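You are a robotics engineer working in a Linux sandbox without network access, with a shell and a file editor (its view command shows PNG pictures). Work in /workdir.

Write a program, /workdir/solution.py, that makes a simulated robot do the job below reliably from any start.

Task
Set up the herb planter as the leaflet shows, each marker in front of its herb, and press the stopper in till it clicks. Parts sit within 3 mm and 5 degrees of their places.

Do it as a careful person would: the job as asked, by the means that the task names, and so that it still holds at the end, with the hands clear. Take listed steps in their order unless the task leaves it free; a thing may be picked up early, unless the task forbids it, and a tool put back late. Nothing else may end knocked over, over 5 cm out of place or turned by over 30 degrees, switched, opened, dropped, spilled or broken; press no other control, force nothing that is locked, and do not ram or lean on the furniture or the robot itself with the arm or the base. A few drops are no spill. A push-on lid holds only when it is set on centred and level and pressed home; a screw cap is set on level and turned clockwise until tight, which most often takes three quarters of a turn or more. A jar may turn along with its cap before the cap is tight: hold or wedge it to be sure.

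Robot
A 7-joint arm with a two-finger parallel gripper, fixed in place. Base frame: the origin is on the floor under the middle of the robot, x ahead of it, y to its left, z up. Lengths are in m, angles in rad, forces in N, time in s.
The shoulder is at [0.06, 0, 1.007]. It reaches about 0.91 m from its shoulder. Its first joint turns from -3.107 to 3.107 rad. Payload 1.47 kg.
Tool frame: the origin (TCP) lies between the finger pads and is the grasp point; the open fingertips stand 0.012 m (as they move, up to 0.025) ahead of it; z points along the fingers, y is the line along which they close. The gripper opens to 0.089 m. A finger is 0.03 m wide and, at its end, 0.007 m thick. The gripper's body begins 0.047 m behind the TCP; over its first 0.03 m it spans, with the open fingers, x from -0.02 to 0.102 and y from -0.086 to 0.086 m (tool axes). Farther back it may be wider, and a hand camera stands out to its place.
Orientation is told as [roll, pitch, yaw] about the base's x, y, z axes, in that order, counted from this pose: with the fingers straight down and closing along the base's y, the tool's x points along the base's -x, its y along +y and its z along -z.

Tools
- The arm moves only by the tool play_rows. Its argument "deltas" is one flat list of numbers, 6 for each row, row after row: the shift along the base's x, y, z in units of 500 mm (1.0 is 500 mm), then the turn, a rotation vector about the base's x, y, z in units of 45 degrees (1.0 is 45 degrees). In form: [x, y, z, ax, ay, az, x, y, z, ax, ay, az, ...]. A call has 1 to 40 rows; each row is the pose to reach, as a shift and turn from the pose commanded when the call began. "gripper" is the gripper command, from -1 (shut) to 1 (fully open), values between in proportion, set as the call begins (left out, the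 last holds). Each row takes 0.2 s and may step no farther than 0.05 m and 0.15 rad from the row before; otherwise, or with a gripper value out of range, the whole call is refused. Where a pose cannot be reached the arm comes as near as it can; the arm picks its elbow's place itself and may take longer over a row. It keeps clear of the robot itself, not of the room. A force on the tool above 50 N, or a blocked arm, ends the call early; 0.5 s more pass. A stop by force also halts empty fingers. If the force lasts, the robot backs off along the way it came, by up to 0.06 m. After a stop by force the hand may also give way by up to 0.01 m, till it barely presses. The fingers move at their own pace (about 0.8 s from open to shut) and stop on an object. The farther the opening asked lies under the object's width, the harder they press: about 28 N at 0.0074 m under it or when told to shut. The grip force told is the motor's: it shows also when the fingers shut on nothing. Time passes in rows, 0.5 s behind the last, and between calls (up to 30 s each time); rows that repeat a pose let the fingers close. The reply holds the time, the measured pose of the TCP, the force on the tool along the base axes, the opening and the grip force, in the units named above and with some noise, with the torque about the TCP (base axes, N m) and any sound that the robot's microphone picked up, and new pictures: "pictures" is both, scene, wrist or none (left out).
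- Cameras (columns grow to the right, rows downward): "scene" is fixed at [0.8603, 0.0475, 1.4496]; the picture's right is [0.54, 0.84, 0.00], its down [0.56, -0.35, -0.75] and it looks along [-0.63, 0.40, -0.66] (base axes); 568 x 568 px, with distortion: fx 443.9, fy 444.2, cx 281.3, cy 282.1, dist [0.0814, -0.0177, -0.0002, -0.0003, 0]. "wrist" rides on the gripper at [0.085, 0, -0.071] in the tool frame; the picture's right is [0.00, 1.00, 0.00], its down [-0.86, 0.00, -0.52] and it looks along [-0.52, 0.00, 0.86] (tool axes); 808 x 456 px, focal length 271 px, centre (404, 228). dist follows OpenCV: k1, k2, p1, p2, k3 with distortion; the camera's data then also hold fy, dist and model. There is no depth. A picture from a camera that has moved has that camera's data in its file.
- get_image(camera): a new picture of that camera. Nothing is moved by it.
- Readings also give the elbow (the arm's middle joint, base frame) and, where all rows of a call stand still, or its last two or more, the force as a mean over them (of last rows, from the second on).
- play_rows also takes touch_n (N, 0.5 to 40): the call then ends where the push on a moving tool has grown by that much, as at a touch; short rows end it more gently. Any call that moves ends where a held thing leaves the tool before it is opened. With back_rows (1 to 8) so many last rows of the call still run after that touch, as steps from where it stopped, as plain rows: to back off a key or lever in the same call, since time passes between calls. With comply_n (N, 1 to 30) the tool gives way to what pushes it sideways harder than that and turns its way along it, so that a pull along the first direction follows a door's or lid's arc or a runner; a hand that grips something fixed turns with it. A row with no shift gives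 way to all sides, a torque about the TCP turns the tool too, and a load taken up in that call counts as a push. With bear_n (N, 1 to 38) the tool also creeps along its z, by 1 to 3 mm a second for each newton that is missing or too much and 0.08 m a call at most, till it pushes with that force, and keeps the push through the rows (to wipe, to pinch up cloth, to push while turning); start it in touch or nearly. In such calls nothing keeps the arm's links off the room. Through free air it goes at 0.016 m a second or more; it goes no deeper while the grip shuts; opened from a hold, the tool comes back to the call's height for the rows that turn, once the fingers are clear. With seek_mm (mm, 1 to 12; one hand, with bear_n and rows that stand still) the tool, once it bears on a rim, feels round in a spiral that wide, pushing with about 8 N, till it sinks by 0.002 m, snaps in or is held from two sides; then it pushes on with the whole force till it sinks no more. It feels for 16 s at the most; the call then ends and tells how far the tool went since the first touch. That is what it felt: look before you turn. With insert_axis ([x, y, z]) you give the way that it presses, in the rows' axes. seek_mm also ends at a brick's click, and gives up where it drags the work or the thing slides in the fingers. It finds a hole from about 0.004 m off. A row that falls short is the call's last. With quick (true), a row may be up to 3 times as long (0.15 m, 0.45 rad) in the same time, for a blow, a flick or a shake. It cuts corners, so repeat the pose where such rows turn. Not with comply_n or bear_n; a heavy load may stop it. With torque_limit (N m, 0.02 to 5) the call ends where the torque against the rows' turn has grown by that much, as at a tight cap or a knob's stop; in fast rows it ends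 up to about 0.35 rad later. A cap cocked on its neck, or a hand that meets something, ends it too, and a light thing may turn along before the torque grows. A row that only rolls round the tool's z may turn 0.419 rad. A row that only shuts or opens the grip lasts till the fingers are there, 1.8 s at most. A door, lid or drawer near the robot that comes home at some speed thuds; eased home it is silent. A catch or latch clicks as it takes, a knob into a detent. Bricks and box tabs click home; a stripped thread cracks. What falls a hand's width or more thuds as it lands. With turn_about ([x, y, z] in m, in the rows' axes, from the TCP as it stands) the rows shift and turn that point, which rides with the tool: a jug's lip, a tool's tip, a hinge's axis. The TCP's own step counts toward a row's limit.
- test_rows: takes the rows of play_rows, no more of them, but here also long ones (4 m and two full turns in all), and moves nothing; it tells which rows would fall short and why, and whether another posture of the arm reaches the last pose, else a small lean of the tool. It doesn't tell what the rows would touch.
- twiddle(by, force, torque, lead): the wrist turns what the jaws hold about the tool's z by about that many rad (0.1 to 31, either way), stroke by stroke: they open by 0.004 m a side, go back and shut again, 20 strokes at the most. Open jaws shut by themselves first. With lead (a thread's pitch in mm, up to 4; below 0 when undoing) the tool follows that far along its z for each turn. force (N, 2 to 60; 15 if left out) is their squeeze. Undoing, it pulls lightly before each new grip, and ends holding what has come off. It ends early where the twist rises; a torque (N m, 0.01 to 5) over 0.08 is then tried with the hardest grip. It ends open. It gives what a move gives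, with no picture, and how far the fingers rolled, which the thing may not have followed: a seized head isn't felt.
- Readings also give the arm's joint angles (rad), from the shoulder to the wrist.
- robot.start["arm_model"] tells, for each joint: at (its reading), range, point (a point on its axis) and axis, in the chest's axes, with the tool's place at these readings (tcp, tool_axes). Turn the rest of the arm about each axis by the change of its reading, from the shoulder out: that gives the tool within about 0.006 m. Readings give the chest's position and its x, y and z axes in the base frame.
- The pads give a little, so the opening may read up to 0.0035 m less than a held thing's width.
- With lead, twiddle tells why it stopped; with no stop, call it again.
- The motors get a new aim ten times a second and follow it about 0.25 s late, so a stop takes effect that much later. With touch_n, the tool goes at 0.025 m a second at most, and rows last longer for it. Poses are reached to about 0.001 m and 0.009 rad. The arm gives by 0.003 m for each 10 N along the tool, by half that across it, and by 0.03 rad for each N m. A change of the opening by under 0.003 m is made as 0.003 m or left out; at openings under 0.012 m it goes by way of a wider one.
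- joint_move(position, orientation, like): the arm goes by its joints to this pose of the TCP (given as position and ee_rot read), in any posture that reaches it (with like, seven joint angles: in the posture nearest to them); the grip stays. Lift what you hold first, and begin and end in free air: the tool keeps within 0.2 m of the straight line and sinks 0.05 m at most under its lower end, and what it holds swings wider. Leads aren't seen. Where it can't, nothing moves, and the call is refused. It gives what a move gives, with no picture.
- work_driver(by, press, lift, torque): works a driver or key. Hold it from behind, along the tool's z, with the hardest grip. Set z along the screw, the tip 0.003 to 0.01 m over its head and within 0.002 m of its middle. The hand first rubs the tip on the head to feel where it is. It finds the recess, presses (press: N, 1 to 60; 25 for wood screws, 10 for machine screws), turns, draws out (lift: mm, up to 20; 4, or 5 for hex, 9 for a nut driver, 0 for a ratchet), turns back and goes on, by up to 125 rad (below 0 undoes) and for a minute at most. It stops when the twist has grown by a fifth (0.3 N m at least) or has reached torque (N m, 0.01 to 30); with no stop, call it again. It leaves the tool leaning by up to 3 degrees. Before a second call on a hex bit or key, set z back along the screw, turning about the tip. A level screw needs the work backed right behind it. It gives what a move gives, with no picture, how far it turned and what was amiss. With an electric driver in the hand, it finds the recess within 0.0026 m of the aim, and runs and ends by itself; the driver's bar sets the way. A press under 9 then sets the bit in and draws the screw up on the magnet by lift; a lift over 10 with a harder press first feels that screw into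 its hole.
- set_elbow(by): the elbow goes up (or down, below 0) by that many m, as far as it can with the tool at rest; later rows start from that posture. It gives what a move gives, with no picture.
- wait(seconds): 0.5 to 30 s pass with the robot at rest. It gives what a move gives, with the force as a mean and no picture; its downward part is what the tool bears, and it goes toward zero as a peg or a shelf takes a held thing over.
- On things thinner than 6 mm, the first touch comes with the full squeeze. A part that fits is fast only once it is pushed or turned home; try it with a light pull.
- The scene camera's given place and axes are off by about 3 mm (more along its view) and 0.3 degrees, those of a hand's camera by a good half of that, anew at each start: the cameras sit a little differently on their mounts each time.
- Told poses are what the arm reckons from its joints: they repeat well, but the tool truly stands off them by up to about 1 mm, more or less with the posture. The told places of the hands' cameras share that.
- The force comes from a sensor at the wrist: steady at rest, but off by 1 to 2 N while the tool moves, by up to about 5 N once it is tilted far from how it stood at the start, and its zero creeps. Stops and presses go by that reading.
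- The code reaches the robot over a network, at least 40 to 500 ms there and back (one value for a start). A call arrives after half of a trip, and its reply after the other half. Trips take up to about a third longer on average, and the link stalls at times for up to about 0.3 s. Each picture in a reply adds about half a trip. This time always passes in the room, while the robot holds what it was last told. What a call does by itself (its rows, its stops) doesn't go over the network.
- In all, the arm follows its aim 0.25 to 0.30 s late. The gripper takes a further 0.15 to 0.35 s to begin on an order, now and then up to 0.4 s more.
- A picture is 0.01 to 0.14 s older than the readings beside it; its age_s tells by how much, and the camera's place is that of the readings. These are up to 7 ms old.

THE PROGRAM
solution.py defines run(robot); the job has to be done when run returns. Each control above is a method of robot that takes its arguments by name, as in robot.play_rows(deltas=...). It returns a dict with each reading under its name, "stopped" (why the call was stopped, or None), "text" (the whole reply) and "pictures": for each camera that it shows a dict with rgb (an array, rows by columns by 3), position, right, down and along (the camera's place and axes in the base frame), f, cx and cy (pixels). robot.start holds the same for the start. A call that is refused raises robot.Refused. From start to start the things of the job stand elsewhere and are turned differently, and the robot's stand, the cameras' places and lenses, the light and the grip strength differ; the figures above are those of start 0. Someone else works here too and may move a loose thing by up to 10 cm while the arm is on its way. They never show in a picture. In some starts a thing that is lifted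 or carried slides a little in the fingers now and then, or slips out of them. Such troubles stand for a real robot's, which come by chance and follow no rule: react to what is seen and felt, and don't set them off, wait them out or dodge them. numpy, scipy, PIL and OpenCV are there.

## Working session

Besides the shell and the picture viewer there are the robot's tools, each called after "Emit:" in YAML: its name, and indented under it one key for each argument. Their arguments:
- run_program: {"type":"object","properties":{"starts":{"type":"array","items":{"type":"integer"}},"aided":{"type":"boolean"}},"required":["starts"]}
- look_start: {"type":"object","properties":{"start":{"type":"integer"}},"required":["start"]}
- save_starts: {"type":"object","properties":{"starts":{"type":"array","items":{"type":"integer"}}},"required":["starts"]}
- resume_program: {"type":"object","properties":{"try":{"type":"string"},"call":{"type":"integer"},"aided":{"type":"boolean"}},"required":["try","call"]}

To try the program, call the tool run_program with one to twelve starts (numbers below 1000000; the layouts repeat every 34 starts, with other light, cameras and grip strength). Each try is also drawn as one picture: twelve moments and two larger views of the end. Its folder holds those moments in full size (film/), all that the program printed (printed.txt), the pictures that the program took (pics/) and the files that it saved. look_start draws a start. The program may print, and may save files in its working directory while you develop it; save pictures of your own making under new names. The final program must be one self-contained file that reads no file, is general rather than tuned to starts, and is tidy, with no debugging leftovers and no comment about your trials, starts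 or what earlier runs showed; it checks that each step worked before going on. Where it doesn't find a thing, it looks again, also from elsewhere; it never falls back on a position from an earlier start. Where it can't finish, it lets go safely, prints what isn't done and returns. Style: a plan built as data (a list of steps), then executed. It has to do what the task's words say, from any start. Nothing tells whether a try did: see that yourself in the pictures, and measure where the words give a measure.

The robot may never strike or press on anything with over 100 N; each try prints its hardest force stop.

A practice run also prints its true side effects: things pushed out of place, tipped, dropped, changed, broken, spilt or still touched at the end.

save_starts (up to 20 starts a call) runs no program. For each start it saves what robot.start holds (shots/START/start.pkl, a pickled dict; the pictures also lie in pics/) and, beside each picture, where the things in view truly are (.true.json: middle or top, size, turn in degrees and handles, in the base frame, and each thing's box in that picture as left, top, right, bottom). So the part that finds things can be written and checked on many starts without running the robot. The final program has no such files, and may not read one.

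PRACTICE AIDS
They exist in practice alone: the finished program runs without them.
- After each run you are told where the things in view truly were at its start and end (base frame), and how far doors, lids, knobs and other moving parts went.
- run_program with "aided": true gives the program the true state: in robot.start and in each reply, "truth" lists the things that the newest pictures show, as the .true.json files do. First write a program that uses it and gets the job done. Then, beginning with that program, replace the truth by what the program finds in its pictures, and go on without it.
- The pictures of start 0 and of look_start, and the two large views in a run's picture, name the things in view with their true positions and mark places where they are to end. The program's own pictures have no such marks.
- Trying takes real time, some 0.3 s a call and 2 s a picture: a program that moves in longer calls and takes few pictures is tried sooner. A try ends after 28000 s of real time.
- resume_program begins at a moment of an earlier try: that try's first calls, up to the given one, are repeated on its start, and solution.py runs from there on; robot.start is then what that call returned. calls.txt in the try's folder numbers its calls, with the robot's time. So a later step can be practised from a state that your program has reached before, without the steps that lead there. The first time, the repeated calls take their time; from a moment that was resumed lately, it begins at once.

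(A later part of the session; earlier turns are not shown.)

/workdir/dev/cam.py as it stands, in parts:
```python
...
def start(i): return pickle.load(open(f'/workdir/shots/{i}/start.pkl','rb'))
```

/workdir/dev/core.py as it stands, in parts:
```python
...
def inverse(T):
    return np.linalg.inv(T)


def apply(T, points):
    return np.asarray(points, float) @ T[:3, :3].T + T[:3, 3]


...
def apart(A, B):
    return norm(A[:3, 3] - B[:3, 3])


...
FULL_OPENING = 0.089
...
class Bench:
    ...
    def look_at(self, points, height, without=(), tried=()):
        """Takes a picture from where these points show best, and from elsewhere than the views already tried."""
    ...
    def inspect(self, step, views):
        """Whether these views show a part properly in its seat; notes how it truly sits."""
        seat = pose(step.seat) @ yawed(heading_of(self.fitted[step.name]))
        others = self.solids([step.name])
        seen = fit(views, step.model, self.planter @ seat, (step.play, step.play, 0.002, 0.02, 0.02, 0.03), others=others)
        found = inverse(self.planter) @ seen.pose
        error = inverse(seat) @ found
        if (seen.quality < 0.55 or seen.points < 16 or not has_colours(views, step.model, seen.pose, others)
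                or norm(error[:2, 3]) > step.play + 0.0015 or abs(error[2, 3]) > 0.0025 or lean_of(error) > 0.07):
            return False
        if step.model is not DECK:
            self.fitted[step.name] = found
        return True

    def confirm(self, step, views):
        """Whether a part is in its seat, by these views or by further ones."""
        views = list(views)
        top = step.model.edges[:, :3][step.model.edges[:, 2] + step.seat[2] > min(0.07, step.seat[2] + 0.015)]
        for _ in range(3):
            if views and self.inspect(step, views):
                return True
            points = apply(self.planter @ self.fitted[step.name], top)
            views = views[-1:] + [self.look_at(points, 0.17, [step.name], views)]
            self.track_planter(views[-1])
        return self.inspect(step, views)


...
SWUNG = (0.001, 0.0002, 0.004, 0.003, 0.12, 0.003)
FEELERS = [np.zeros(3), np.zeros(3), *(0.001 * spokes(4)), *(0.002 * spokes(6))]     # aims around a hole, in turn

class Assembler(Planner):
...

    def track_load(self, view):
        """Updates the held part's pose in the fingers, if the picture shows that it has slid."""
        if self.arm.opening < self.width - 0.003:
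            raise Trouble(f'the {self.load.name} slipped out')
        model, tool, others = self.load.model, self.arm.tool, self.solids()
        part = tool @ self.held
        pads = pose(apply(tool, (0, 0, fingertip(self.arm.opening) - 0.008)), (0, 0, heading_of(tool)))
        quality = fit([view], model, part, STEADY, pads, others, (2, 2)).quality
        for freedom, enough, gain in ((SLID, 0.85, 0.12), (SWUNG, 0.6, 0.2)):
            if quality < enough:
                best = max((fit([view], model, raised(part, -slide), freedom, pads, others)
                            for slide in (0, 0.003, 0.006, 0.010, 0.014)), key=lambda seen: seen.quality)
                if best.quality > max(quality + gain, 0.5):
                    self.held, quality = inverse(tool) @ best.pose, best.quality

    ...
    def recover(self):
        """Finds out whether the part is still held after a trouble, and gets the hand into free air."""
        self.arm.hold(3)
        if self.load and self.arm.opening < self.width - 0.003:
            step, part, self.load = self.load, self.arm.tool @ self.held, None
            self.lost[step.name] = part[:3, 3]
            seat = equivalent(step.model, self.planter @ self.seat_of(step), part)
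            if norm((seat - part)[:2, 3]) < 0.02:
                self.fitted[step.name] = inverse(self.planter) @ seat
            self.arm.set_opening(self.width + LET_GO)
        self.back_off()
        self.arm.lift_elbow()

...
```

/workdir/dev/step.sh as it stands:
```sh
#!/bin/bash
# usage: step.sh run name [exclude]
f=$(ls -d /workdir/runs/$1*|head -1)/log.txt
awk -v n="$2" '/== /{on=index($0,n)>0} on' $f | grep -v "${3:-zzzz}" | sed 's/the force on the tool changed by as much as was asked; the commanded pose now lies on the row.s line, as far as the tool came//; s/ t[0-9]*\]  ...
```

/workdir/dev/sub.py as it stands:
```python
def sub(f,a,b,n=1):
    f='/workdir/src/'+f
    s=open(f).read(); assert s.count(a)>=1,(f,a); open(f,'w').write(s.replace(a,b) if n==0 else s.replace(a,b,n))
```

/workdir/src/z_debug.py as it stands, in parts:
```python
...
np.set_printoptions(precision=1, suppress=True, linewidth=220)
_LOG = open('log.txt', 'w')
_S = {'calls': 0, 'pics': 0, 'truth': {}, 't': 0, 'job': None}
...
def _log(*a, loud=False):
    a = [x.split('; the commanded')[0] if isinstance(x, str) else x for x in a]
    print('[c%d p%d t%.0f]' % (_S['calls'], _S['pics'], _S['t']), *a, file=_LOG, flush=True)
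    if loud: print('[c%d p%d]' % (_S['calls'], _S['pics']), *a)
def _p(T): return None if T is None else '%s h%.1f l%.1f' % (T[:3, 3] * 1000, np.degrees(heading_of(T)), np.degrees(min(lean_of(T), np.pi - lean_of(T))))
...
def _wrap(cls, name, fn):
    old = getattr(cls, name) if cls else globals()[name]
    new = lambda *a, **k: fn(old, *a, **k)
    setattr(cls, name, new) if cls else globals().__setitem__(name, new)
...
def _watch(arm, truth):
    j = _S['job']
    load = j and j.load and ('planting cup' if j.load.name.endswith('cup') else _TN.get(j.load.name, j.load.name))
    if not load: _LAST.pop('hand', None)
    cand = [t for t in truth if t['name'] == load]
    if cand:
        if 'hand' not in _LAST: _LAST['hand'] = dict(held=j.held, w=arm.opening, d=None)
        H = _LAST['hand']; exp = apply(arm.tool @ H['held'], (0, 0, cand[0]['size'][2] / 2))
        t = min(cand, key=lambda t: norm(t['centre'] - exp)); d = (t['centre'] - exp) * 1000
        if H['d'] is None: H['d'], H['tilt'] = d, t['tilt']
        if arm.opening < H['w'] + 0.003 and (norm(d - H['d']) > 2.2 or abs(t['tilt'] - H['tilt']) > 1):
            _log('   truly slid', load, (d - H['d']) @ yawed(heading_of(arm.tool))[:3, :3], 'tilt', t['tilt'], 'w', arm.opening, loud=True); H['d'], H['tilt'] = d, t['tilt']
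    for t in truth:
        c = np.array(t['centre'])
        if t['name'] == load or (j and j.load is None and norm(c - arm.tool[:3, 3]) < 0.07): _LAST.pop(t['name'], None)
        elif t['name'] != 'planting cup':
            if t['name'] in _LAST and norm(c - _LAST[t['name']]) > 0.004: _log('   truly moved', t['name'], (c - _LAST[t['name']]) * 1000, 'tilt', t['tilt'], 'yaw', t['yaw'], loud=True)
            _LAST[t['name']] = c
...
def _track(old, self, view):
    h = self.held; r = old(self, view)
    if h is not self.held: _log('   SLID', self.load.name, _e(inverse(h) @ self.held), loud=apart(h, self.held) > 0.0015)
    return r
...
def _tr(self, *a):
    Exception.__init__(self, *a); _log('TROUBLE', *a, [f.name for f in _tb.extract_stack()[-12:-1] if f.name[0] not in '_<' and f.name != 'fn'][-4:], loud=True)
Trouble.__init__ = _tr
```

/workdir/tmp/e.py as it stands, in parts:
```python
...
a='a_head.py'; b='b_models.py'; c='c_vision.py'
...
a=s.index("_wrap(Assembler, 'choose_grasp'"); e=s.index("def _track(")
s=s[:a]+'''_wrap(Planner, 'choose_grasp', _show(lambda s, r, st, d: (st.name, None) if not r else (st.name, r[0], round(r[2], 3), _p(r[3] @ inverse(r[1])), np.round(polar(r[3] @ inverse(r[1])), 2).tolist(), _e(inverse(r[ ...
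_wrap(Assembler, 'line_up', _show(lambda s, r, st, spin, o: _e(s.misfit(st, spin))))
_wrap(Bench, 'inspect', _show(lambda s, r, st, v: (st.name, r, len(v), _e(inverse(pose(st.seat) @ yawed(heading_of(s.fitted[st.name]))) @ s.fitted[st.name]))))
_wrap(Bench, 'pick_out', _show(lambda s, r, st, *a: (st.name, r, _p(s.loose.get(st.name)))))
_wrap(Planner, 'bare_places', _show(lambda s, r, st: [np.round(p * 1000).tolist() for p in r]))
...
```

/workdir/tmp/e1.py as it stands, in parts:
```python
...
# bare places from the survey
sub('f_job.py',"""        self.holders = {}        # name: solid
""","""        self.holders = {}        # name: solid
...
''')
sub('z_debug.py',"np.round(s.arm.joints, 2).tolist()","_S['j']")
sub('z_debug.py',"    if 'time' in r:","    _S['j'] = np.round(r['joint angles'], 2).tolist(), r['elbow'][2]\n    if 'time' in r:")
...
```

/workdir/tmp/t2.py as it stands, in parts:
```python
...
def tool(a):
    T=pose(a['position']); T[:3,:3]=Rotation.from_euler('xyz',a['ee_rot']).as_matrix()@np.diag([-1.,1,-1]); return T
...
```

```bash
cd /workdir && W=200 dev/step.sh 019_start107 "review" | head -40;  W=200 dev/step.sh 019_start108 "thyme seedling" | head -60
```

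```text
[c294 p95] == review
[c295 p95] travel ('[480.9 -92.8 930. ] h167.6 l0.0', ([0.29, -0.09, -0.5, 2.24, -0.05, 0.98, 0.04], 1.3029)) 3.1s
[c296 p96] fit deck 1 q0.98 n84 [546.1 -27.8 798.3] h-102.9 d [0.3 0. 0.3] r[0. 0. 0.] TRUE d[ 0.9 -1.2 -0.3] yaw -103.0 tilt 0
[c296 p96] fit deck 1 q0.98 n84 [546.1 -27.8 798.3] h-102.9 d [0.2 0. 0.3] r[0. 0. 0.] TRUE d[ 0.9 -1.2 -0.3] yaw -103.0 tilt 0
[c297 p96] travel ('[474.6 96.4 930. ] h-166.9 l0.0', ([0.48, -0.11, -0.25, 2.27, -0.03, 0.97, 0.02], 1.3041)) 2.2s
[c298 p97] fit float 2 q0.50 n8 [ 551.5 -137.2 744.7] h77.1 l0.7 d [ 0.5 0.3 -0. ] r[-0.3 0.6 0. ] TRUE d[-0.4 -1.3 -0.2] yaw -60.0 tilt 0
[c298 p97] inspect ('float', False, 2, '[ 0.2 -0.1 -0.4] r[-0.2 0.1 -0. ]') 0.1s
[c299 p97] travel ('[ 486.7 -267.4 910. ] h147.9 l0.0', ([0.09, 0.22, -0.69, 2.0, 0.17, 0.98, -0.12], 1.2839)) 3.3s
[c300 p98] fit deck 1 q0.86 n88 [545.2 -27.3 798. ] h-102.8 d [-0.2 -1. 0. ] r[-0. -0. 0.1] TRUE d[ 1.8 -1.7 -0. ] yaw -103.0 tilt 0
[c300 p98] fit deck 1 q0.87 n88 [545.2 -27.3 798. ] h-102.8 d [-0.2 -1. 0. ] r[ 0. -0. 0.1] TRUE d[ 1.8 -1.7 -0. ] yaw -103.0 tilt 0
[c300 p98] fit float 2 q1.00 n8 [ 550.7 -137.3 744.6] h77.2 l0.3 d [-0.1 0.3 -0. ] r[-0.3 -0.1 -0. ] TRUE d[ 0.6 -0.7 -0.1] yaw -60.0 tilt 0
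[c300 p98] inspect ('float', False, 2, '[ 0.2 -0.1 -0.4] r[-0.2 0.1 -0. ]') 0.1s
[c301 p98] travel ('[616. -71.9 910. ] h172.6 l0.0', ([0.26, 0.39, -0.45, 1.74, 0.18, 1.06, -0.12], 1.26)) 3.2s
[c302 p99] fit deck 1 q1.00 n85 [546.1 -27.8 797.9] h-103.0 d [ 0.3 1. -0.1] r[ 0. -0. -0.1] TRUE d[ 0.9 -1.2 0.1] yaw -103.0 tilt 0
[c302 p99] fit deck 1 q1.00 n85 [546.1 -27.8 797.9] h-102.9 d [ 0.3 0.9 -0.1] r[ 0. -0. -0.1] TRUE d[ 0.9 -1.2 0.1] yaw -103.0 tilt 0
[c302 p99] fit float 2 q1.00 n13 [ 551.1 -137.7 744.4] h77.0 l0.6 d [ 0. 0.5 -0. ] r[-0.6 0. -0. ] TRUE d[ 0.4 -0.4 0.1] yaw -60.0 tilt 0
[c302 p99] inspect ('float', False, 2, '[ 0.2 -0.1 -0.4] r[-0.2 0.1 -0. ]') 0.1s
[c303 p99] travel ('[421.6 -72.4 910. ] h-131.3 l0.0', ([0.3, -0.3, -0.48, 2.49, -0.17, 0.92, -0.91], 1.3008)) 4.6s
[c304 p100] fit deck 1 q0.98 n53 [545.8 -27.8 798.2] h-102.9 d [ 0.1 -0.3 0.2] r[ 0. -0. 0.1] TRUE d[ 1.2 -1.2 -0.2] yaw -103.0 tilt 0
[c304 p100] fit deck 1 q1.00 n53 [545.8 -27.8 798.2] h-102.9 d [ 0.1 -0.3 0.2] r[ 0. -0. 0.] TRUE d[ 1.2 -1.2 -0.2] yaw -103.0 tilt 0
[c304 p100] fit float 2 q0.85 n13 [ 551.2 -137.7 744.8] h77.1 l0.4 d [ 0.1 0.2 -0. ] r[-0.3 0.2 -0. ] TRUE d[ 0. -0.5 -0.3] yaw -60.0 tilt 0
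[c304 p100] inspect ('float', False, 2, '[ 0.2 -0.1 -0.4] r[-0.2 0.1 -0. ]') 0.1s
[c304 p100] fit rosemary seedling 2 q0.34 n5 [580. 62.1 775.4] h-117.9 l0.2 d [-0.6 1.1 0.2] r[-0.2 -0.1 0. ] TRUE d[-0.2 -0.2 -0.4] yaw 70.0 tilt 0
[c304 p100] inspect ('rosemary seedling', False, 2, '[-0.4 -0.3 0.1] r[ 0.1 -0.1 -0. ]') 0.0s
[c305 p100] travel ('[700. -2.4 910. ] h-150.2 l0.0', ([0.25, 0.67, -0.37, 1.3, 0.25, 1.21, -0.66], 1.2059)) 4.9s
[c306 p101] fit deck 1 q0.97 n67 [546.1 -28.5 797.8] h-102.9 d [ 0.5 0.4 -0.2] r[-0. 0. 0.] TRUE d[ 0.9 -0.5 0.2] yaw -103.0 tilt 0
[c306 p101] fit deck 1 q0.97 n67 [546.2 -28.5 797.9] h-102.9 d [ 0.5 0.4 -0.1] r[-0. 0. 0.] TRUE d[ 0.8 -0.5 0.1] yaw -103.0 tilt 0
[c306 p101] fit rosemary seedling 2 q0.93 n15 [578.8 61.6 775.1] h-117.9 l0.2 d [-0. -0.3 0.2] r[ 0.1 -0.2 -0. ] TRUE d[ 1.2 0.2 -0.1] yaw 70.0 tilt 0
[c306 p101] inspect ('rosemary seedling', False, 2, '[-0.4 -0.3 0.1] r[ 0.1 -0.1 -0. ]') 0.1s
[c308 p101] travel ('[448.9 -3.1 910. ] h89.5 l0.0', ([0.62, -0.24, -0.61, 2.42, -0.17, 0.92, 1.7], 1.3018)) 7.5s
[c309 p102] fit deck 1 q0.69 n45 [546.5 -27.4 798.2] h-103.0 d [-1.1 0.1 0.2] r[ 0. -0. -0.1] TRUE d[ 0.5 -1.6 -0.2] yaw -103.0 tilt 0
[c309 p102] fit deck 1 q0.76 n45 [546.4 -27.4 798.2] h-103.0 d [-1.1 0. 0.2] r[ 0. 0. -0.] TRUE d[ 0.6 -1.6 -0.2] yaw -103.0 tilt 0
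[c309 p102] fit rosemary seedling 2 q0.93 n29 [579.1 62.2 775.6] h-117.9 l0.1 d [ 0.4 -0.1 0.3] r[-0.1 -0.1 0. ] TRUE d[ 0.8 -0.2 -0.6] yaw 70.0 tilt 0
[c309 p102] inspect ('rosemary seedling', True, 2, '[ 0.4 -0.1 0.3] r[-0.1 -0.1 0. ]') 0.1s
[c309 p102] fit basil seedling 2 q0.84 n16 [563.6 -5.5 774.9] h-73.0 l0.1 d [-0.3 -0.1 -0.3] r[ 0. -0.1 -0. ] TRUE d[ 0.4 -0.5 0.1] yaw 39.0 tilt 0
[c309 p102] inspect ('basil seedling', True, 2, '[-0.3 -0.1 -0.3] r[ 0. -0.1 -0. ]') 0.1s
[c309 p102] fit thyme seedling 2 q1.00 n4 [548.1 -73.9 775.2] h47.1 l0.1 d [ 0.1 -0. -0.1] r[-0. -0. 0.] TRUE d[-0.1 -1.1 -0.2] yaw -145.0 tilt 0
[c309 p102] inspect ('thyme seedling', False, 2, '[-0.1 0.5 0.3] r[ 0. -0. -0.]') 0.1s
[c310 p102] travel ('[ 482.8 -203.6 910. ] h64.3 l0.0', ([0.37, 0.1, -0.84, 2.13, 0.08, 0.94, 1.51], 1.2951)) 3.1s
[c311 p103] fit deck 1 q1.00 n23 [546.2 -27.6 798. ] h-102.8 d [ 0.3 -0.2 0. ] r[-0. 0. 0.2] TRUE d[ 0.8 -1.4 -0. ] yaw -103.0 tilt 0
[c183 p61] == thyme seedling
[c183 p61] lift_elbow (([0.93, 0.65, -0.28, 1.31, 0.19, 1.2, -0.63], 1.2087), '[532.9 431.3 910. ] h-107.5 l0.2') 0.0s
[c183 p61] choose_grasp ('thyme seedling', 0.036, 0.056, '[257.2 668.2 808. ] h-150.0 l6.0', [0.7, 1.28, 0.81, 0.76, 0.0, 0.1, -0.0], '[ 1.3 0. 68. ] r[ -0. -174. -0.]') 14.1s
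[c184 p61] set_opening (0.055999999999999994, 0.0566) 9.4s
[c186 p61] travel ('[257.2 668.2 880.3] h-150.0 l6.0', ([1.37, 0.85, -0.12, 1.07, 0.01, 1.16, 0.77], 1.1621)) 6.0s
[c187 p62] fit thyme seedling 1 q1.00 n29 [257.8 666.9 740. ] h-150.1 d [1.5 1.5 0. ] r[ 0. 0. -0.1] TRUE d[ 0.2 -0.9 0. ] yaw 112.0 tilt 0
[c187 p62] fit thyme seedling 1 q1.00 n29 [257.8 666.9 740. ] h-150.1 d [1.5 1.5 0. ] r[ 0. 0. -0.1] TRUE d[ 0.2 -0.9 0. ] yaw 112.0 tilt 0
[c189 p62] lower ('72.0', 4, '[256.1 666.9 807.5] h-149.9 l5.9', [-0.5, 0.2, 0.1]) 2.9s
[c190 p62] set_opening (0, 0.0355) 1.4s
[c191 p63] fit thyme seedling 1 q1.00 n35 [257.4 667.5 740. ] h-150.1 d [ 0.1 -0.8 0. ] r[-0. 0. 0.] TRUE d[-0.4 -0.5 -0. ] yaw 111.0 tilt 0
[c194 p63] travel ('[473. 474.2 925.5] h124.2 l5.9', ([1.15, 0.64, -0.39, 1.31, 0.13, 1.25, 1.77], 1.2131)) 12.2s
[c195 p64] fit thyme seedling 1 q0.57 n31 [474.3 473.1 857.2] h124.0 l0.2 d [0. 0. 0.] r[ 0. -0. 0.] TRUE d[ -0.1 -1. -20.2] yaw 25.0 tilt 0
[c195 p64] fit thyme seedling 1 q0.66 n31 [474.3 473.1 857.8] h124.0 l0.2 d [0. 0. 0.6] r[ 0. -0. 0.] TRUE d[ -0.1 -1. -20.8] yaw 25.0 tilt 0
[c195 p64] fit thyme seedling 1 q0.57 n31 [474.3 473.1 857.2] h124.0 l0.2 d [ 0. -0. 3.1] r[ 0. -0. 0.] TRUE d[ -0.1 -1. -20.2] yaw 25.0 tilt 0
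[c195 p64] fit thyme seedling 1 q0.56 n33 [474.3 473.1 852. ] h124.0 l0.2 d [ 0. -0. 0.8] r[-0. 0. 0.] TRUE d[ -0.1 -1. -15. ] yaw 25.0 tilt 0
[c195 p64] fit thyme seedling 1 q0.70 n35 [474.3 473.1 843. ] h124.0 l0.2 d [-0. 0. -4.2] r[-0. 0. 0.] TRUE d[-0.1 -1. -6. ] yaw 25.0 tilt 0
[c195 p64] fit thyme seedling 1 q0.95 n37 [474.3 473.1 836.4] h124.0 l0.2 d [-0. 0. -6.8] r[0. 0. 0.] TRUE d[-0.1 -1. 0.6] yaw 25.0 tilt 0
[c195 p64] SLID thyme seedling [ -0. 0.1 -20.8] r[0. 0. 0.]
[c195 p64] fit deck 1 q1.00 n123 [427.8 482.2 798.2] h-25.9 d [-0.1 0.2 0.2] r[-0. 0. 0.] TRUE d[ 0.2 -0.2 -0.2] yaw -26.0 tilt 0
[c195 p64] fit deck 1 q1.00 n123 [427.8 482.2 798.1] h-25.9 d [-0.1 0.2 0.1] r[-0. 0. 0.] TRUE d[ 0.2 -0.2 -0.1] yaw -26.0 tilt 0
[c197 p65] fit thyme seedling 1 q0.95 n37 [473.1 473.8 827. ] h123.9 l0.2 d [-0. -0. -0.] r[-0. 0. 0.] TRUE d[ 0.8 -0.9 0.1] yaw 24.0 tilt 0
[c197 p65] fit deck 1 q1.00 n124 [427.7 482.5 798.1] h-26.0 d [-0.3 0.2 0.1] r[-0. 0. -0.1] TRUE d[ 0.3 -0.5 -0.1] yaw -26.0 tilt 0
[c197 p65] fit deck 1 q1.00 n124 [427.7 482.5 798.1] h-26.0 d [-0.3 0.2 0.1] r[-0. 0. -0.1] TRUE d[ 0.3 -0.5 -0.1] yaw -26.0 tilt 0
[c197 p65] line_up [ 0.3 0.1 51.9] r[ 0.2 0.1 -0.1] 3.6s
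[c198 p65] lower ('53.9', 5, '[473.6 475. 864.3] h124.1 l6.0', [-0.8, -0.4, 2.5]) 4.7s
[c199 p65] set_opening (0.0421, 0.0417) 2.1s
[c201 p66] fit deck 1 q1.00 n127 [427.7 482.5 798.2] h-26.0 d [0. 0. 0.2] r[0. 0. 0.] TRUE d[ 0.3 -0.5 -0.2] yaw -26.0 tilt 0
[c201 p66] fit deck 1 q1.00 n127 [427.7 482.5 798.2] h-26.0 d [0. 0. 0.2] r[0. 0. 0.] TRUE d[ 0.3 -0.5 -0.2] yaw -26.0 tilt 0
[c201 p66] fit thyme seedling 1 q0.00 n0 [473.4 473.6 775.2] h124.0 d [0. 0. 0.] r[-0. -0. 0.] TRUE d[ 0.6 -0.6 -0.2] yaw 24.0 tilt 0
[c201 p66] inspect ('thyme seedling', False, 1, '[0. 0. 0.] r[ 0. 0. -0.]') 0.0s
[c203 p66] travel ('[343.3 473.8 910. ] h-120.9 l0.0', ([1.06, 0.32, -0.04, 1.8, 0.02, 1.02, -0.01], 1.2691)) 6.6s
[c204 p67] fit deck 1 q1.00 n99 [428. 482.4 798. ] h-26.0 d [0.3 0. 0. ] r[ 0. -0. 0.] TRUE d[ 0. -0.4 -0. ] yaw -26.0 tilt 0
[c204 p67] fit deck 1 q1.00 n99 [428. 482.4 798. ] h-26.0 d [0.3 0. 0. ] r[-0. -0. 0.] TRUE d[ 0. -0.4 -0. ] yaw -26.0 tilt 0
[c204 p67] fit thyme seedling 2 q0.89 n9 [474.2 473.5 775.2] h124.0 l0.1 d [-0.3 -0.4 0.2] r[ 0.1 -0.1 -0. ] TRUE d[-0.3 -0.5 -0.2] yaw 24.0 tilt 0
[c204 p67] inspect ('thyme seedling', False, 2, '[0. 0. 0.] r[ 0. 0. -0.]') 0.1s
[c205 p67] travel ('[408.6 343.7 910. ] h-15.4 l0.0', ([0.7, 0.12, 0.08, 2.06, -0.01, 0.95, -2.09], 1.2908)) 4.7s
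[c206 p68] fit deck 1 q1.00 n107 [427.5 482.7 798.1] h-26.1 d [-0.6 0.1 0.1] r[ 0. 0. -0.1] TRUE d[ 0.5 -0.7 -0.1] yaw -26.0 tilt 0
[c206 p68] fit deck 1 q1.00 n107 [427.5 482.7 798.1] h-26.1 d [-0.6 0.1 0.1] r[ 0. 0. -0.1] TRUE d[ 0.5 -0.7 -0.1] yaw -26.0 tilt 0
[c206 p68] fit thyme seedling 2 q0.92 n24 [473.8 473.8 775.3] h123.9 l0.3 d [-0.3 -0.5 0.2] r[-0. -0.3 -0. ] TRUE d[ 0. -0.5 -0.3] yaw 24.0 tilt 0
[c206 p68] inspect ('thyme seedling', True, 2, '[-0.3 -0.5 0.2] r[-0. -0.3 0. ]') 0.1s
```

```bash
cd /workdir && cat > tmp/e3.py <<'E'
from sub import sub
sub('f_job.py',"for slide in (0, 0.003, 0.006, 0.010, 0.014))","for slide in SLIDES)")
sub('f_job.py',"FEELERS = [","SLIDES = (0, 0.003, 0.006, 0.010, 0.014, 0.019, 0.025)\nFEELERS = [")
sub('f_job.py',"        if self.arm.opening < self.width - 0.003:\n            raise","        if self.emptied():\n            raise")
sub('f_job.py',"if self.load and self.arm.opening < self.width - 0.003:","if self.load and self.emptied():")
sub('f_job.py','''    def track_load(self, view):''','''    def emptied(self):
        return self.arm.opening < 0.55 * self.width

    def track_load(self, view):''')
sub('f_job.py',"seen.points < 16 or","seen.points < 10 or")
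sub('f_job.py',"views = views[-1:] + [self.look_at(points, 0.17, [step.name], views)]","views.append(self.look_at(points, 0.17, [step.name], views))")
E
dev/py tmp/e3.py
cat > src/z_drop.py <<'E'


# ---- drop harness
_DROP = dict(rng=None, armed=False, seen=set(), p=0.5, only=None)
def _place(old, self, step):
    D = _DROP
    if D['rng'] is None: D['rng'] = np.random.default_rng(int(abs(self.arm.robot.start['pictures']['wrist']['rgb'].astype(int).sum())))
    if step.name not in D['seen']:
        D['seen'].add(step.name)
        D['armed'] = D['rng'].random() < D['p'] and (not D['only'] or any(k in step.name for k in D['only']))
    return old(self, step)
_wrap(Assembler, 'place', _place)
def _play(old, self, start, poses, **o):
    D = _DROP; j = _S['job']
    if D['armed'] and j.load and len(poses) > 5 and not o:
        D['armed'] = False
        k = int(D['rng'].integers(1, len(poses) - 3))
        old(self, start, poses[:k])
        old(self, poses[k - 1], poses[k:k + 4], gripper=float(2 * (self.opening + 0.012) / FULL_OPENING - 1))
        old(self, self.tool, [self.tool] * 5, gripper=-1.0)
        _log('DROPPED', j.load.name, 'at', _p(self.tool @ j.held), 'planter frame', apply(inverse(j.planter), self.tool[:3, 3]) * 1000)
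        return dict(stopped='dropped by the harness')
    return old(self, start, poses, **o)
_wrap(Arm, 'play', _play)
def _persist(old, self, action, *a, **k):
    try: return old(self, action, *a, **k)
    except Trouble:
        if not a or not isinstance(a[0], Step) or a[0].name == 'deck' or self.load: raise
        _log('FAILED', a[0].name, loud=True)
_wrap(Assembler, 'persist', _persist)
E
cat > dev/mk.sh <<'E'
#!/bin/bash
# usage: mk.sh [dbg|drop] [python line]
cd /workdir; cat src/[a-y]_*.py > dev/core.py; cp dev/core.py solution.py
if [ -n "$1" ]; then cat src/z_debug.py >> solution.py; fi
if [ "$1" = drop ]; then cat src/z_drop.py >> solution.py; fi
if [ -n "$2" ]; then echo "$2" >> solution.py; fi
E
dev/py - <<'E'
from sub import sub
sub('z_debug.py',"_log('TROUBLE', *a, [f.name for f in _tb.extract_stack()[-12:-1] if f.name[0] not in '_<' and f.name != 'fn'][-4:], loud=True)","_log('TROUBLE', *a, [f.name for f in _tb.extract_stack()[-12:-1] if f.name[0] not in '_<' and f.name != 'fn'][-3:], loud=_LOUD)")
sub('z_debug.py',"_LOG = open","_LOUD = False\n_LOG = open")
sub('z_debug.py',"loud=apart(h, self.held) > 0.0015","loud=_LOUD")
sub('z_debug.py',"'w', arm.opening, loud=True)","'w', arm.opening, loud=_LOUD)")
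sub('z_debug.py',"'yaw', t['yaw'], loud=True)","'yaw', t['yaw'], loud=_LOUD)")
E
cat > dev/ev.sh <<'E'
#!/bin/bash
# events of runs
for d in /workdir/runs/$1*; do echo "## $(basename $d): $(tail -n 1 $d/printed.txt | cut -c1-150)"; grep -E "${2:-TROUBLE|DROPPED|FAILED|pick_out|truly moved}" $d/log.txt | grep -v "by the harness" | sed 's/ t[0-9]*\] */] /; s/ \+/ /g; s/stopped in row//' | cut -c1-${W:-170}; done
E
chmod +x dev/ev.sh; dev/mk.sh drop
```

```text
(no output)
```

Emit:
run_program:
  starts: [111,112,113,114]
  aided: true

```text
start 111: the program crashed; ended at 2205 s after 642 calls; force stops 23, the hardest at 75 N; side effects: none; picture: runs/020_start111/film.png
truly, at the start (base frame, m): green herb planter middle [0.435, 0.497, 0.772], turned -27.0 degrees; water level float middle [0.452, 0.305, 0.784], turned -39.0 degrees; planter deck middle [0.283, 0.385, 0.757], turned -38.0 degrees; planting cup middle [0.302, 0.676, 0.766], turned 15.0 degrees; rosemary seedling middle [0.134, 0.654, 0.791], turned -151.0 degrees; rosemary marker middle [0.616, 0.257, 0.762], turned 41.0 degrees; planting cup middle [0.02, 0.681, 0.766], turned 160.0 degrees; purple basil seedling middle [0.094, 0.596, 0.791], turned -161.0 degrees; basil marker middle [0.517, 0.169, 0.762], turned 41.0 degrees; planting cup middle [0.193, 0.756, 0.766], turned 43.0 degrees; golden thyme seedling middle [0.172, 0.574, 0.791], turned 126.0 degrees; thyme marker middle [0.567, 0.213, 0.762], turned 41.0 degrees; filler neck middle [0.625, 0.174, 0.752], turned -112.0 degrees; filler stopper middle [0.511, 0.3, 0.749], turned -46.0 degrees; marker holder middle [0.567, 0.213, 0.749], turned -49.0 degrees
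truly, at the end (base frame, m): green herb planter middle [0.436, 0.497, 0.772], turned -27.0 degrees; water level float middle [0.544, 0.475, 0.789], turned -146.0 degrees; planter deck middle [0.437, 0.497, 0.815], turned -27.0 degrees; planting cup middle [0.267, 0.752, 0.766], turned 55.0 degrees; rosemary seedling middle [0.357, 0.552, 0.826], turned -89.0 degrees; rosemary marker middle [0.616, 0.257, 0.762], turned 41.0 degrees; planting cup middle [0.358, 0.552, 0.797], turned 117.0 degrees; purple basil seedling middle [0.42, 0.519, 0.796], turned -160.0 degrees; basil marker middle [0.397, 0.473, 0.815], turned 153.0 degrees; planting cup middle [0.483, 0.486, 0.797], turned 128.0 degrees; golden thyme seedling middle [0.172, 0.574, 0.791], turned 126.0 degrees; thyme marker middle [0.459, 0.441, 0.815], turned 153.0 degrees; filler neck middle [0.521, 0.428, 0.813], turned -97.0 degrees; filler stopper middle [0.521, 0.428, 0.83], turned 61.0 degrees; leaflet middle [0.538, 0.78, 0.873], turned -36.0 degrees; marker holder middle [0.567, 0.213, 0.749], turned -49.0 degrees
[c512 p178] FAILED basil seedling
[c535 p178] FAILED thyme seedling
[c558 p178] FAILED rosemary marker
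Traceback (most recent call last):
  File "solution.py", line 1617, in run
    job.persist(job.review, attempts=2)
    ~~~~~~~~~~~^^^^^^^^^^^^^^^^^^^^^^^^
  File "solution.py", line 1655, in <lambda>
    new = lambda *a, **k: fn(old, *a, **k)
                          ~~^^^^^^^^^^^^^^
  File "solution.py", line 1764, in _persist
    try: return old(self, action, *a, **k)
                ~~~^^^^^^^^^^^^^^^^^^^^^^^
  File "solution.py", line 1592, in persist
    return action(*arguments)
  File "solution.py", line 1655, in <lambda>
    new = lambda *a, **k: fn(old, *a, **k)
                          ~~^^^^^^^^^^^^^^
  File "solution.py", line 1731, in _rev
    _log('==  review'); return old(self)
                               ~~~^^^^^^
  File "solution.py", line 1583, in review
    if not step.model.hollow and not self.confirm(step, views):
                                     ~~~~~~~~~~~~^^^^^^^^^^^^^
  File "solution.py", line 1234, in confirm
    if views and self.inspect(step, views):
                 ~~~~~~~~~~~~^^^^^^^^^^^^^
  File "solution.py", line 1655, in <lambda>
    new = lambda *a, **k: fn(old, *a, **k)
                          ~~^^^^^^^^^^^^^^
  File "solution.py", line 1707, in fn
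    t = _time.time(); r = old(self, *a, **k); _log('  ', old.__name__, fmt(self, r, *a, **k), '%.1fs' % (_time.time() - t)); return r
                          ~~~^^^^^^^^^^^^^^^
  File "solution.py", line 1217, in inspect
    seat = pose(step.seat) @ yawed(heading_of(self.fitted[step.name]))
                                              ~~~~~~~~~~~^^^^^^^^^^^
KeyError: 'basil seedling'

start 112: the program ran to its end; ended at 586 s after 159 calls; force stops 0; side effects: none; picture: runs/020_start112/film.png
truly, at the start (base frame, m): green herb planter middle [0.573, -0.058, 0.772], turned -80.0 degrees; water level float middle [0.385, -0.213, 0.784], turned -61.0 degrees; planter deck middle [0.385, -0.029, 0.757], turned -102.0 degrees; planting cup middle [0.423, 0.296, 0.766], turned 150.0 degrees; rosemary seedling middle [0.396, 0.22, 0.791], turned 167.0 degrees; rosemary marker middle [0.601, -0.374, 0.762], turned -1.0 degrees; planting cup middle [0.658, 0.158, 0.766], turned 73.0 degrees; purple basil seedling middle [0.591, 0.286, 0.791], turned 117.0 degrees; basil marker middle [0.469, -0.372, 0.762], turned -1.0 degrees; planting cup middle [0.513, 0.359, 0.766], turned 172.0 degrees; golden thyme seedling middle [0.489, 0.22, 0.791], turned 94.0 degrees; thyme marker middle [0.535, -0.373, 0.762], turned -1.0 degrees; filler neck middle [0.698, -0.168, 0.752], turned -178.0 degrees; filler stopper middle [0.682, -0.256, 0.749], turned -70.0 degrees; stock carton middle [0.39, 0.51, 0.751], turned 5.0 degrees; butter portion middle [0.52, 0.505, 0.751], turned -10.0 degrees
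truly, at the end (base frame, m): green herb planter middle [0.573, -0.058, 0.772], turned -80.0 degrees; water level float middle [0.622, -0.158, 0.789], turned 8.0 degrees; planter deck middle [0.457, -0.11, 0.757], turned -83.0 degrees; planting cup middle [0.423, 0.296, 0.766], turned 150.0 degrees; rosemary seedling middle [0.396, 0.22, 0.791], turned 167.0 degrees; rosemary marker middle [0.601, -0.374, 0.762], turned -1.0 degrees; planting cup middle [0.658, 0.158, 0.766], turned 73.0 degrees; purple basil seedling middle [0.591, 0.286, 0.791], turned 117.0 degrees; basil marker middle [0.469, -0.372, 0.762], turned -1.0 degrees; planting cup middle [0.513, 0.359, 0.766], turned 172.0 degrees; golden thyme seedling middle [0.489, 0.22, 0.791], turned 94.0 degrees; thyme marker middle [0.535, -0.373, 0.762], turned -1.0 degrees; filler neck middle [0.698, -0.168, 0.752], turned -178.0 degrees; filler stopper middle [0.682, -0.256, 0.749], turned -70.0 degrees
Gave up: the deck cannot be reached
Not done: deck, rosemary cup, basil cup, thyme cup, rosemary seedling, basil seedling, thyme seedling, rosemary marker, basil marker, thyme marker, filler neck, stopper

start 113: the program crashed; ended at 4397 s after 1090 calls; force stops 5, the hardest at 56 N; side effects: herb marker0 on the floor; picture: runs/020_start113/film.png
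truly, at the start (base frame, m): green herb planter middle [0.439, 0.445, 0.772], turned -37.0 degrees; water level float middle [0.406, 0.135, 0.784], turned -28.0 degrees; planter deck middle [0.313, 0.324, 0.757], turned 146.0 degrees; planting cup middle [0.08, 0.406, 0.766], turned -131.0 degrees; rosemary seedling middle [0.107, 0.713, 0.791], turned 60.0 degrees; rosemary marker middle [0.587, 0.169, 0.762], turned 26.0 degrees; planting cup middle [0.076, 0.593, 0.766], turned -23.0 degrees; purple basil seedling middle [0.157, 0.655, 0.791], turned 66.0 degrees; basil marker middle [0.468, 0.11, 0.762], turned 26.0 degrees; planting cup middle [0.221, 0.574, 0.766], turned -91.0 degrees; golden thyme seedling middle [0.154, 0.507, 0.791], turned 122.0 degrees; thyme marker middle [0.528, 0.139, 0.762], turned 26.0 degrees; filler neck middle [0.603, 0.306, 0.752], turned -1.0 degrees; filler stopper middle [0.635, 0.357, 0.749], turned -41.0 degrees; marker holder middle [0.528, 0.139, 0.749], turned -64.0 degrees
truly, at the end (base frame, m): green herb planter middle [0.439, 0.445, 0.772], turned -37.0 degrees; water level float middle [0.542, 0.406, 0.789], turned 26.0 degrees; planter deck middle [0.439, 0.445, 0.815], turned -37.0 degrees; planting cup middle [0.426, 0.469, 0.797], turned -147.0 degrees; rosemary seedling middle [0.37, 0.511, 0.826], turned 94.0 degrees; planting cup middle [0.482, 0.427, 0.797], turned -88.0 degrees; purple basil seedling middle [0.427, 0.469, 0.826], turned -178.0 degrees; basil marker middle [0.489, 0.206, 0.76], turned 55.0 degrees; planting cup middle [0.37, 0.511, 0.797], turned -167.0 degrees; golden thyme seedling middle [0.482, 0.428, 0.826], turned -123.0 degrees; thyme marker middle [0.451, 0.387, 0.815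], turned -37.0 degrees; filler neck middle [0.51, 0.363, 0.813], turned 53.0 degrees; filler stopper middle [0.51, 0.363, 0.83], turned -86.0 degrees; leaflet middle [0.651, 0.531, 0.873], turned -44.0 degrees; marker holder middle [0.527, 0.139, 0.749], turned -64.0 degrees
[c618 p233] FAILED rosemary marker
[c978 p378] FAILED basil marker
Traceback (most recent call last):
  File "solution.py", line 1617, in run
    job.persist(job.review, attempts=2)
    ~~~~~~~~~~~^^^^^^^^^^^^^^^^^^^^^^^^
  File "solution.py", line 1655, in <lambda>
    new = lambda *a, **k: fn(old, *a, **k)
                          ~~^^^^^^^^^^^^^^
  File "solution.py", line 1764, in _persist
    try: return old(self, action, *a, **k)
                ~~~^^^^^^^^^^^^^^^^^^^^^^^
  File "solution.py", line 1592, in persist
    return action(*arguments)
  File "solution.py", line 1655, in <lambda>
    new = lambda *a, **k: fn(old, *a, **k)
                          ~~^^^^^^^^^^^^^^
  File "solution.py", line 1731, in _rev
    _log('==  review'); return old(self)
                               ~~~^^^^^^
  File "solution.py", line 1583, in review
    if not step.model.hollow and not self.confirm(step, views):
                                     ~~~~~~~~~~~~^^^^^^^^^^^^^
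  File "solution.py", line 1234, in confirm
    if views and self.inspect(step, views):
                 ~~~~~~~~~~~~^^^^^^^^^^^^^
  File "solution.py", line 1655, in <lambda>
    new = lambda *a, **k: fn(old, *a, **k)
                          ~~^^^^^^^^^^^^^^
  File "solution.py", line 1707, in fn
    t = _time.time(); r = old(self, *a, **k); _log('  ', old.__name__, fmt(self, r, *a, **k), '%.1fs' % (_time.time() - t)); return r
                          ~~~^^^^^^^^^^^^^^^
  File "solution.py", line 1217, in inspect
    seat = pose(step.seat) @ yawed(heading_of(self.fitted[step.name]))
                                              ~~~~~~~~~~~^^^^^^^^^^^
KeyError: 'rosemary marker'

start 114: the program ran to its end; ended at 1005 s after 320 calls; force stops 0; side effects: none; picture: runs/020_start114/film.png
truly, at the start (base frame, m): green herb planter middle [0.452, 0.482, 0.772], turned -43.0 degrees; water level float middle [0.489, 0.23, 0.784], turned -75.0 degrees; planter deck middle [0.345, 0.38, 0.757], turned 135.0 degrees; planting cup middle [0.164, 0.58, 0.766], turned 143.0 degrees; rosemary seedling middle [0.058, 0.566, 0.791], turned -109.0 degrees; rosemary marker middle [0.765, 0.34, 0.762], turned 62.0 degrees; planting cup middle [0.197, 0.696, 0.766], turned -93.0 degrees; purple basil seedling middle [0.259, 0.549, 0.791], turned -19.0 degrees; basil marker middle [0.703, 0.223, 0.762], turned 62.0 degrees; planting cup middle [0.452, 0.683, 0.766], turned 128.0 degrees; golden thyme seedling middle [0.287, 0.658, 0.791], turned 95.0 degrees; thyme marker middle [0.734, 0.281, 0.762], turned 62.0 degrees; filler neck middle [0.522, 0.159, 0.752], turned -14.0 degrees; filler stopper middle [0.62, 0.384, 0.749], turned -171.0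 degrees
truly, at the end (base frame, m): green herb planter middle [0.452, 0.482, 0.772], turned -43.0 degrees; water level float middle [0.549, 0.432, 0.789], turned -30.0 degrees; planter deck middle [0.452, 0.481, 0.815], turned -43.0 degrees; planting cup middle [0.39, 0.556, 0.797], turned 56.0 degrees; rosemary seedling middle [0.26, 0.436, 0.791], turned -134.0 degrees; rosemary marker middle [0.765, 0.34, 0.762], turned 62.0 degrees; planting cup middle [0.358, 0.348, 0.765], turned -169.0 degrees; purple basil seedling middle [0.259, 0.549, 0.791], turned -19.0 degrees; basil marker middle [0.703, 0.223, 0.762], turned 62.0 degrees; planting cup middle [0.452, 0.683, 0.766], turned 128.0 degrees; golden thyme seedling middle [0.287, 0.658, 0.791], turned 95.0 degrees; thyme marker middle [0.734, 0.281, 0.762], turned 62.0 degrees; filler neck middle [0.522, 0.159, 0.752], turned -14.0 degrees; filler stopper middle [0.62, 0.384, 0.749], turned -171.0 degrees
[c235 p75] FAILED basil cup
[c273 p75] FAILED thyme cup
Gave up: the arm fell short of its aim
Not done: basil cup, thyme cup, rosemary seedling, basil seedling, thyme seedling, rosemary marker, basil marker, thyme marker, filler neck, stopper
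```

```bash
cd /workdir; dev/ev.sh 020_start111 | uniq -f2 | head -70;  dev/ev.sh 020_start112 | head -30
```

```text
## 020_start111: KeyError: 'basil seedling'
[c42 p17] DROPPED float at [505.2 397.1 857.3] h131.2 l0.1 planter frame [110.4 -56.4 206.6]
[c57 p23] pick_out ('float', True, '[457.7 342.3 751.2] h-62.9 l81.5') 52.3s
[c176 p57] DROPPED basil cup at [350.3 619. 856.8] h-149.5 l0.2 planter frame [-132.2 66.7 181.2]
[c194 p63] pick_out ('basil cup', True, '[272.4 872.3 762.3] h-15.0 l82.6') 117.8s
[c230 p72] DROPPED thyme cup at [354.8 628.5 857.6] h-92.3 l0.2 planter frame [-129.6 77.9 180.1]
[c244 p78] pick_out ('thyme cup', True, '[266.2 752.9 792.6] h77.5 l0.3') 88.7s
[c244 p78] TROUBLE the thyme cup cannot be reached ['persist', 'complete', 'pick']
[c258 p84] pick_out ('thyme cup', True, '[266.3 753.2 792.5] h44.7 l0.3') 80.0s
[c258 p84] TROUBLE the thyme cup cannot be reached ['persist', 'complete', 'pick']
[c272 p90] pick_out ('thyme cup', True, '[266.2 753. 793. ] h-38.6 l0.2') 83.6s
[c272 p90] TROUBLE the thyme cup cannot be reached ['persist', 'complete', 'pick']
[c286 p96] pick_out ('thyme cup', True, '[266. 753.1 792.4] h59.4 l0.3') 80.6s
[c286 p96] TROUBLE the thyme cup cannot be reached ['persist', 'complete', 'pick']
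[c300 p102] pick_out ('thyme cup', True, '[266.2 753.2 792.7] h-103.5 l0.1') 69.7s
[c300 p102] TROUBLE the thyme cup cannot be reached ['persist', 'complete', 'pick']
[c321 p111] pick_out ('thyme cup', True, '[266.3 752.9 792.7] h87.3 l0.4') 173.7s
[c321 p111] TROUBLE the thyme cup cannot be reached ['persist', 'complete', 'pick']
[c336 p117] pick_out ('thyme cup', True, '[417.1 525.3 772.6] h-4.5 l5.1') 91.9s
[c421 p143] TROUBLE the basil seedling is not in its seat ['run', 'persist', 'complete']
[c442 p152] pick_out ('basil seedling', False, None) 132.4s
[c471 p165] pick_out ('basil seedling', False, None) 213.0s
[c499 p178] pick_out ('basil seedling', False, None) 175.8s
[c500 p178] TROUBLE a move was stopped:  12: the force on the tool passed its limit at 50 N (the readings are from after the stop) ['sweep', 'travel', 'follow']
[c502 p178] TROUBLE a move was stopped:  12: the force on the tool passed its limit at 62 N (the readings are from after the stop) ['look_at', 'travel', 'follow']
[c504 p178] TROUBLE a move was stopped:  7: the force on the tool passed its limit at 65 N (the readings are from after the stop) ['look_at', 'travel', 'follow']
[c506 p178] TROUBLE a move was stopped:  7: the force on the tool passed its limit at 62 N (the readings are from after the stop) ['look_at', 'travel', 'follow']
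[c508 p178] TROUBLE a move was stopped:  7: the force on the tool passed its limit at 60 N (the readings are from after the stop) ['look_at', 'travel', 'follow']
[c510 p178] TROUBLE a move was stopped:  7: the force on the tool passed its limit at 64 N (the readings are from after the stop) ['look_at', 'travel', 'follow']
[c512 p178] TROUBLE a move was stopped:  7: the force on the tool passed its limit at 61 N (the readings are from after the stop) ['look_at', 'travel', 'follow']
[c512 p178] FAILED basil seedling
[c514 p178] TROUBLE a move was stopped:  8: the force on the tool passed its limit at 66 N (the readings are from after the stop) ['approach', 'travel', 'follow']
[c517 p178] TROUBLE a move was stopped:  8: the force on the tool passed its limit at 60 N (the readings are from after the stop) ['approach', 'travel', 'follow']
[c520 p178] TROUBLE a move was stopped:  8: the force on the tool passed its limit at 65 N (the readings are from after the stop) ['approach', 'travel', 'follow']
[c523 p178] TROUBLE a move was stopped:  8: the force on the tool passed its limit at 66 N (the readings are from after the stop) ['approach', 'travel', 'follow']
[c526 p178] TROUBLE a move was stopped:  8: the force on the tool passed its limit at 59 N (the readings are from after the stop) ['approach', 'travel', 'follow']
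[c529 p178] TROUBLE a move was stopped:  8: the force on the tool passed its limit at 64 N (the readings are from after the stop) ['approach', 'travel', 'follow']
[c532 p178] TROUBLE a move was stopped:  8: the force on the tool passed its limit at 61 N (the readings are from after the stop) ['approach', 'travel', 'follow']
[c535 p178] TROUBLE a move was stopped:  9: the force on the tool passed its limit at 61 N (the readings are from after the stop) ['approach', 'travel', 'follow']
[c535 p178] FAILED thyme seedling
[c537 p178] TROUBLE a move was stopped:  5: the force on the tool passed its limit at 71 N (the readings are from after the stop) ['approach', 'travel', 'follow']
[c543 p178] TROUBLE a move was stopped:  5: the force on the tool passed its limit at 67 N (the readings are from after the stop) ['approach', 'travel', 'follow']
[c546 p178] TROUBLE a move was stopped:  5: the force on the tool passed its limit at 75 N (the readings are from after the stop) ['approach', 'travel', 'follow']
[c549 p178] TROUBLE a move was stopped:  5: the force on the tool passed its limit at 56 N (the readings are from after the stop) ['approach', 'travel', 'follow']
[c552 p178] TROUBLE a move was stopped:  5: the force on the tool passed its limit at 58 N (the readings are from after the stop) ['approach', 'travel', 'follow']
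[c555 p178] TROUBLE a move was stopped:  5: the force on the tool passed its limit at 57 N (the readings are from after the stop) ['approach', 'travel', 'follow']
[c558 p178] TROUBLE a move was stopped:  5: the force on the tool passed its limit at 72 N (the readings are from after the stop) ['approach', 'travel', 'follow']
[c558 p178] FAILED rosemary marker
## 020_start112: Not done: deck, rosemary cup, basil cup, thyme cup, rosemary seedling, basil seedling, thyme seedling, rosemary marker, basil marker, thyme marker, fi
[c53 p19] DROPPED deck at [ 392.8 -120.3 888.4] h-78.9 l0.2 planter frame [ 39.9 -138.9 188.7]
[c68 p25] pick_out ('deck', True, '[ 457.8 -109.7 740.3] h-82.7 l0.0') 47.8s
[c68 p25] TROUBLE the deck cannot be reached ['persist', 'complete', 'pick']
[c83 p31] pick_out ('deck', True, '[ 457.8 -109.8 740.1] h-82.7 l0.0') 41.6s
[c83 p31] TROUBLE the deck cannot be reached ['persist', 'complete', 'pick']
[c98 p37] pick_out ('deck', True, '[ 457.8 -109.8 740.3] h-82.7 l0.0') 52.4s
[c98 p37] TROUBLE the deck cannot be reached ['persist', 'complete', 'pick']
[c113 p43] pick_out ('deck', True, '[ 457.7 -109.7 740.1] h-82.7 l0.0') 60.7s
[c113 p43] TROUBLE the deck cannot be reached ['persist', 'complete', 'pick']
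[c128 p49] pick_out ('deck', True, '[ 457.9 -109.7 740.1] h-82.7 l0.0') 39.1s
[c128 p49] TROUBLE the deck cannot be reached ['persist', 'complete', 'pick']
[c143 p55] pick_out ('deck', True, '[ 457.8 -109.8 740.1] h-82.8 l0.0') 60.1s
[c143 p55] TROUBLE the deck cannot be reached ['persist', 'complete', 'pick']
[c158 p61] pick_out ('deck', True, '[ 457.8 -109.7 740.3] h-82.7 l0.0') 56.6s
[c158 p61] TROUBLE the deck cannot be reached ['persist', 'complete', 'pick']
```

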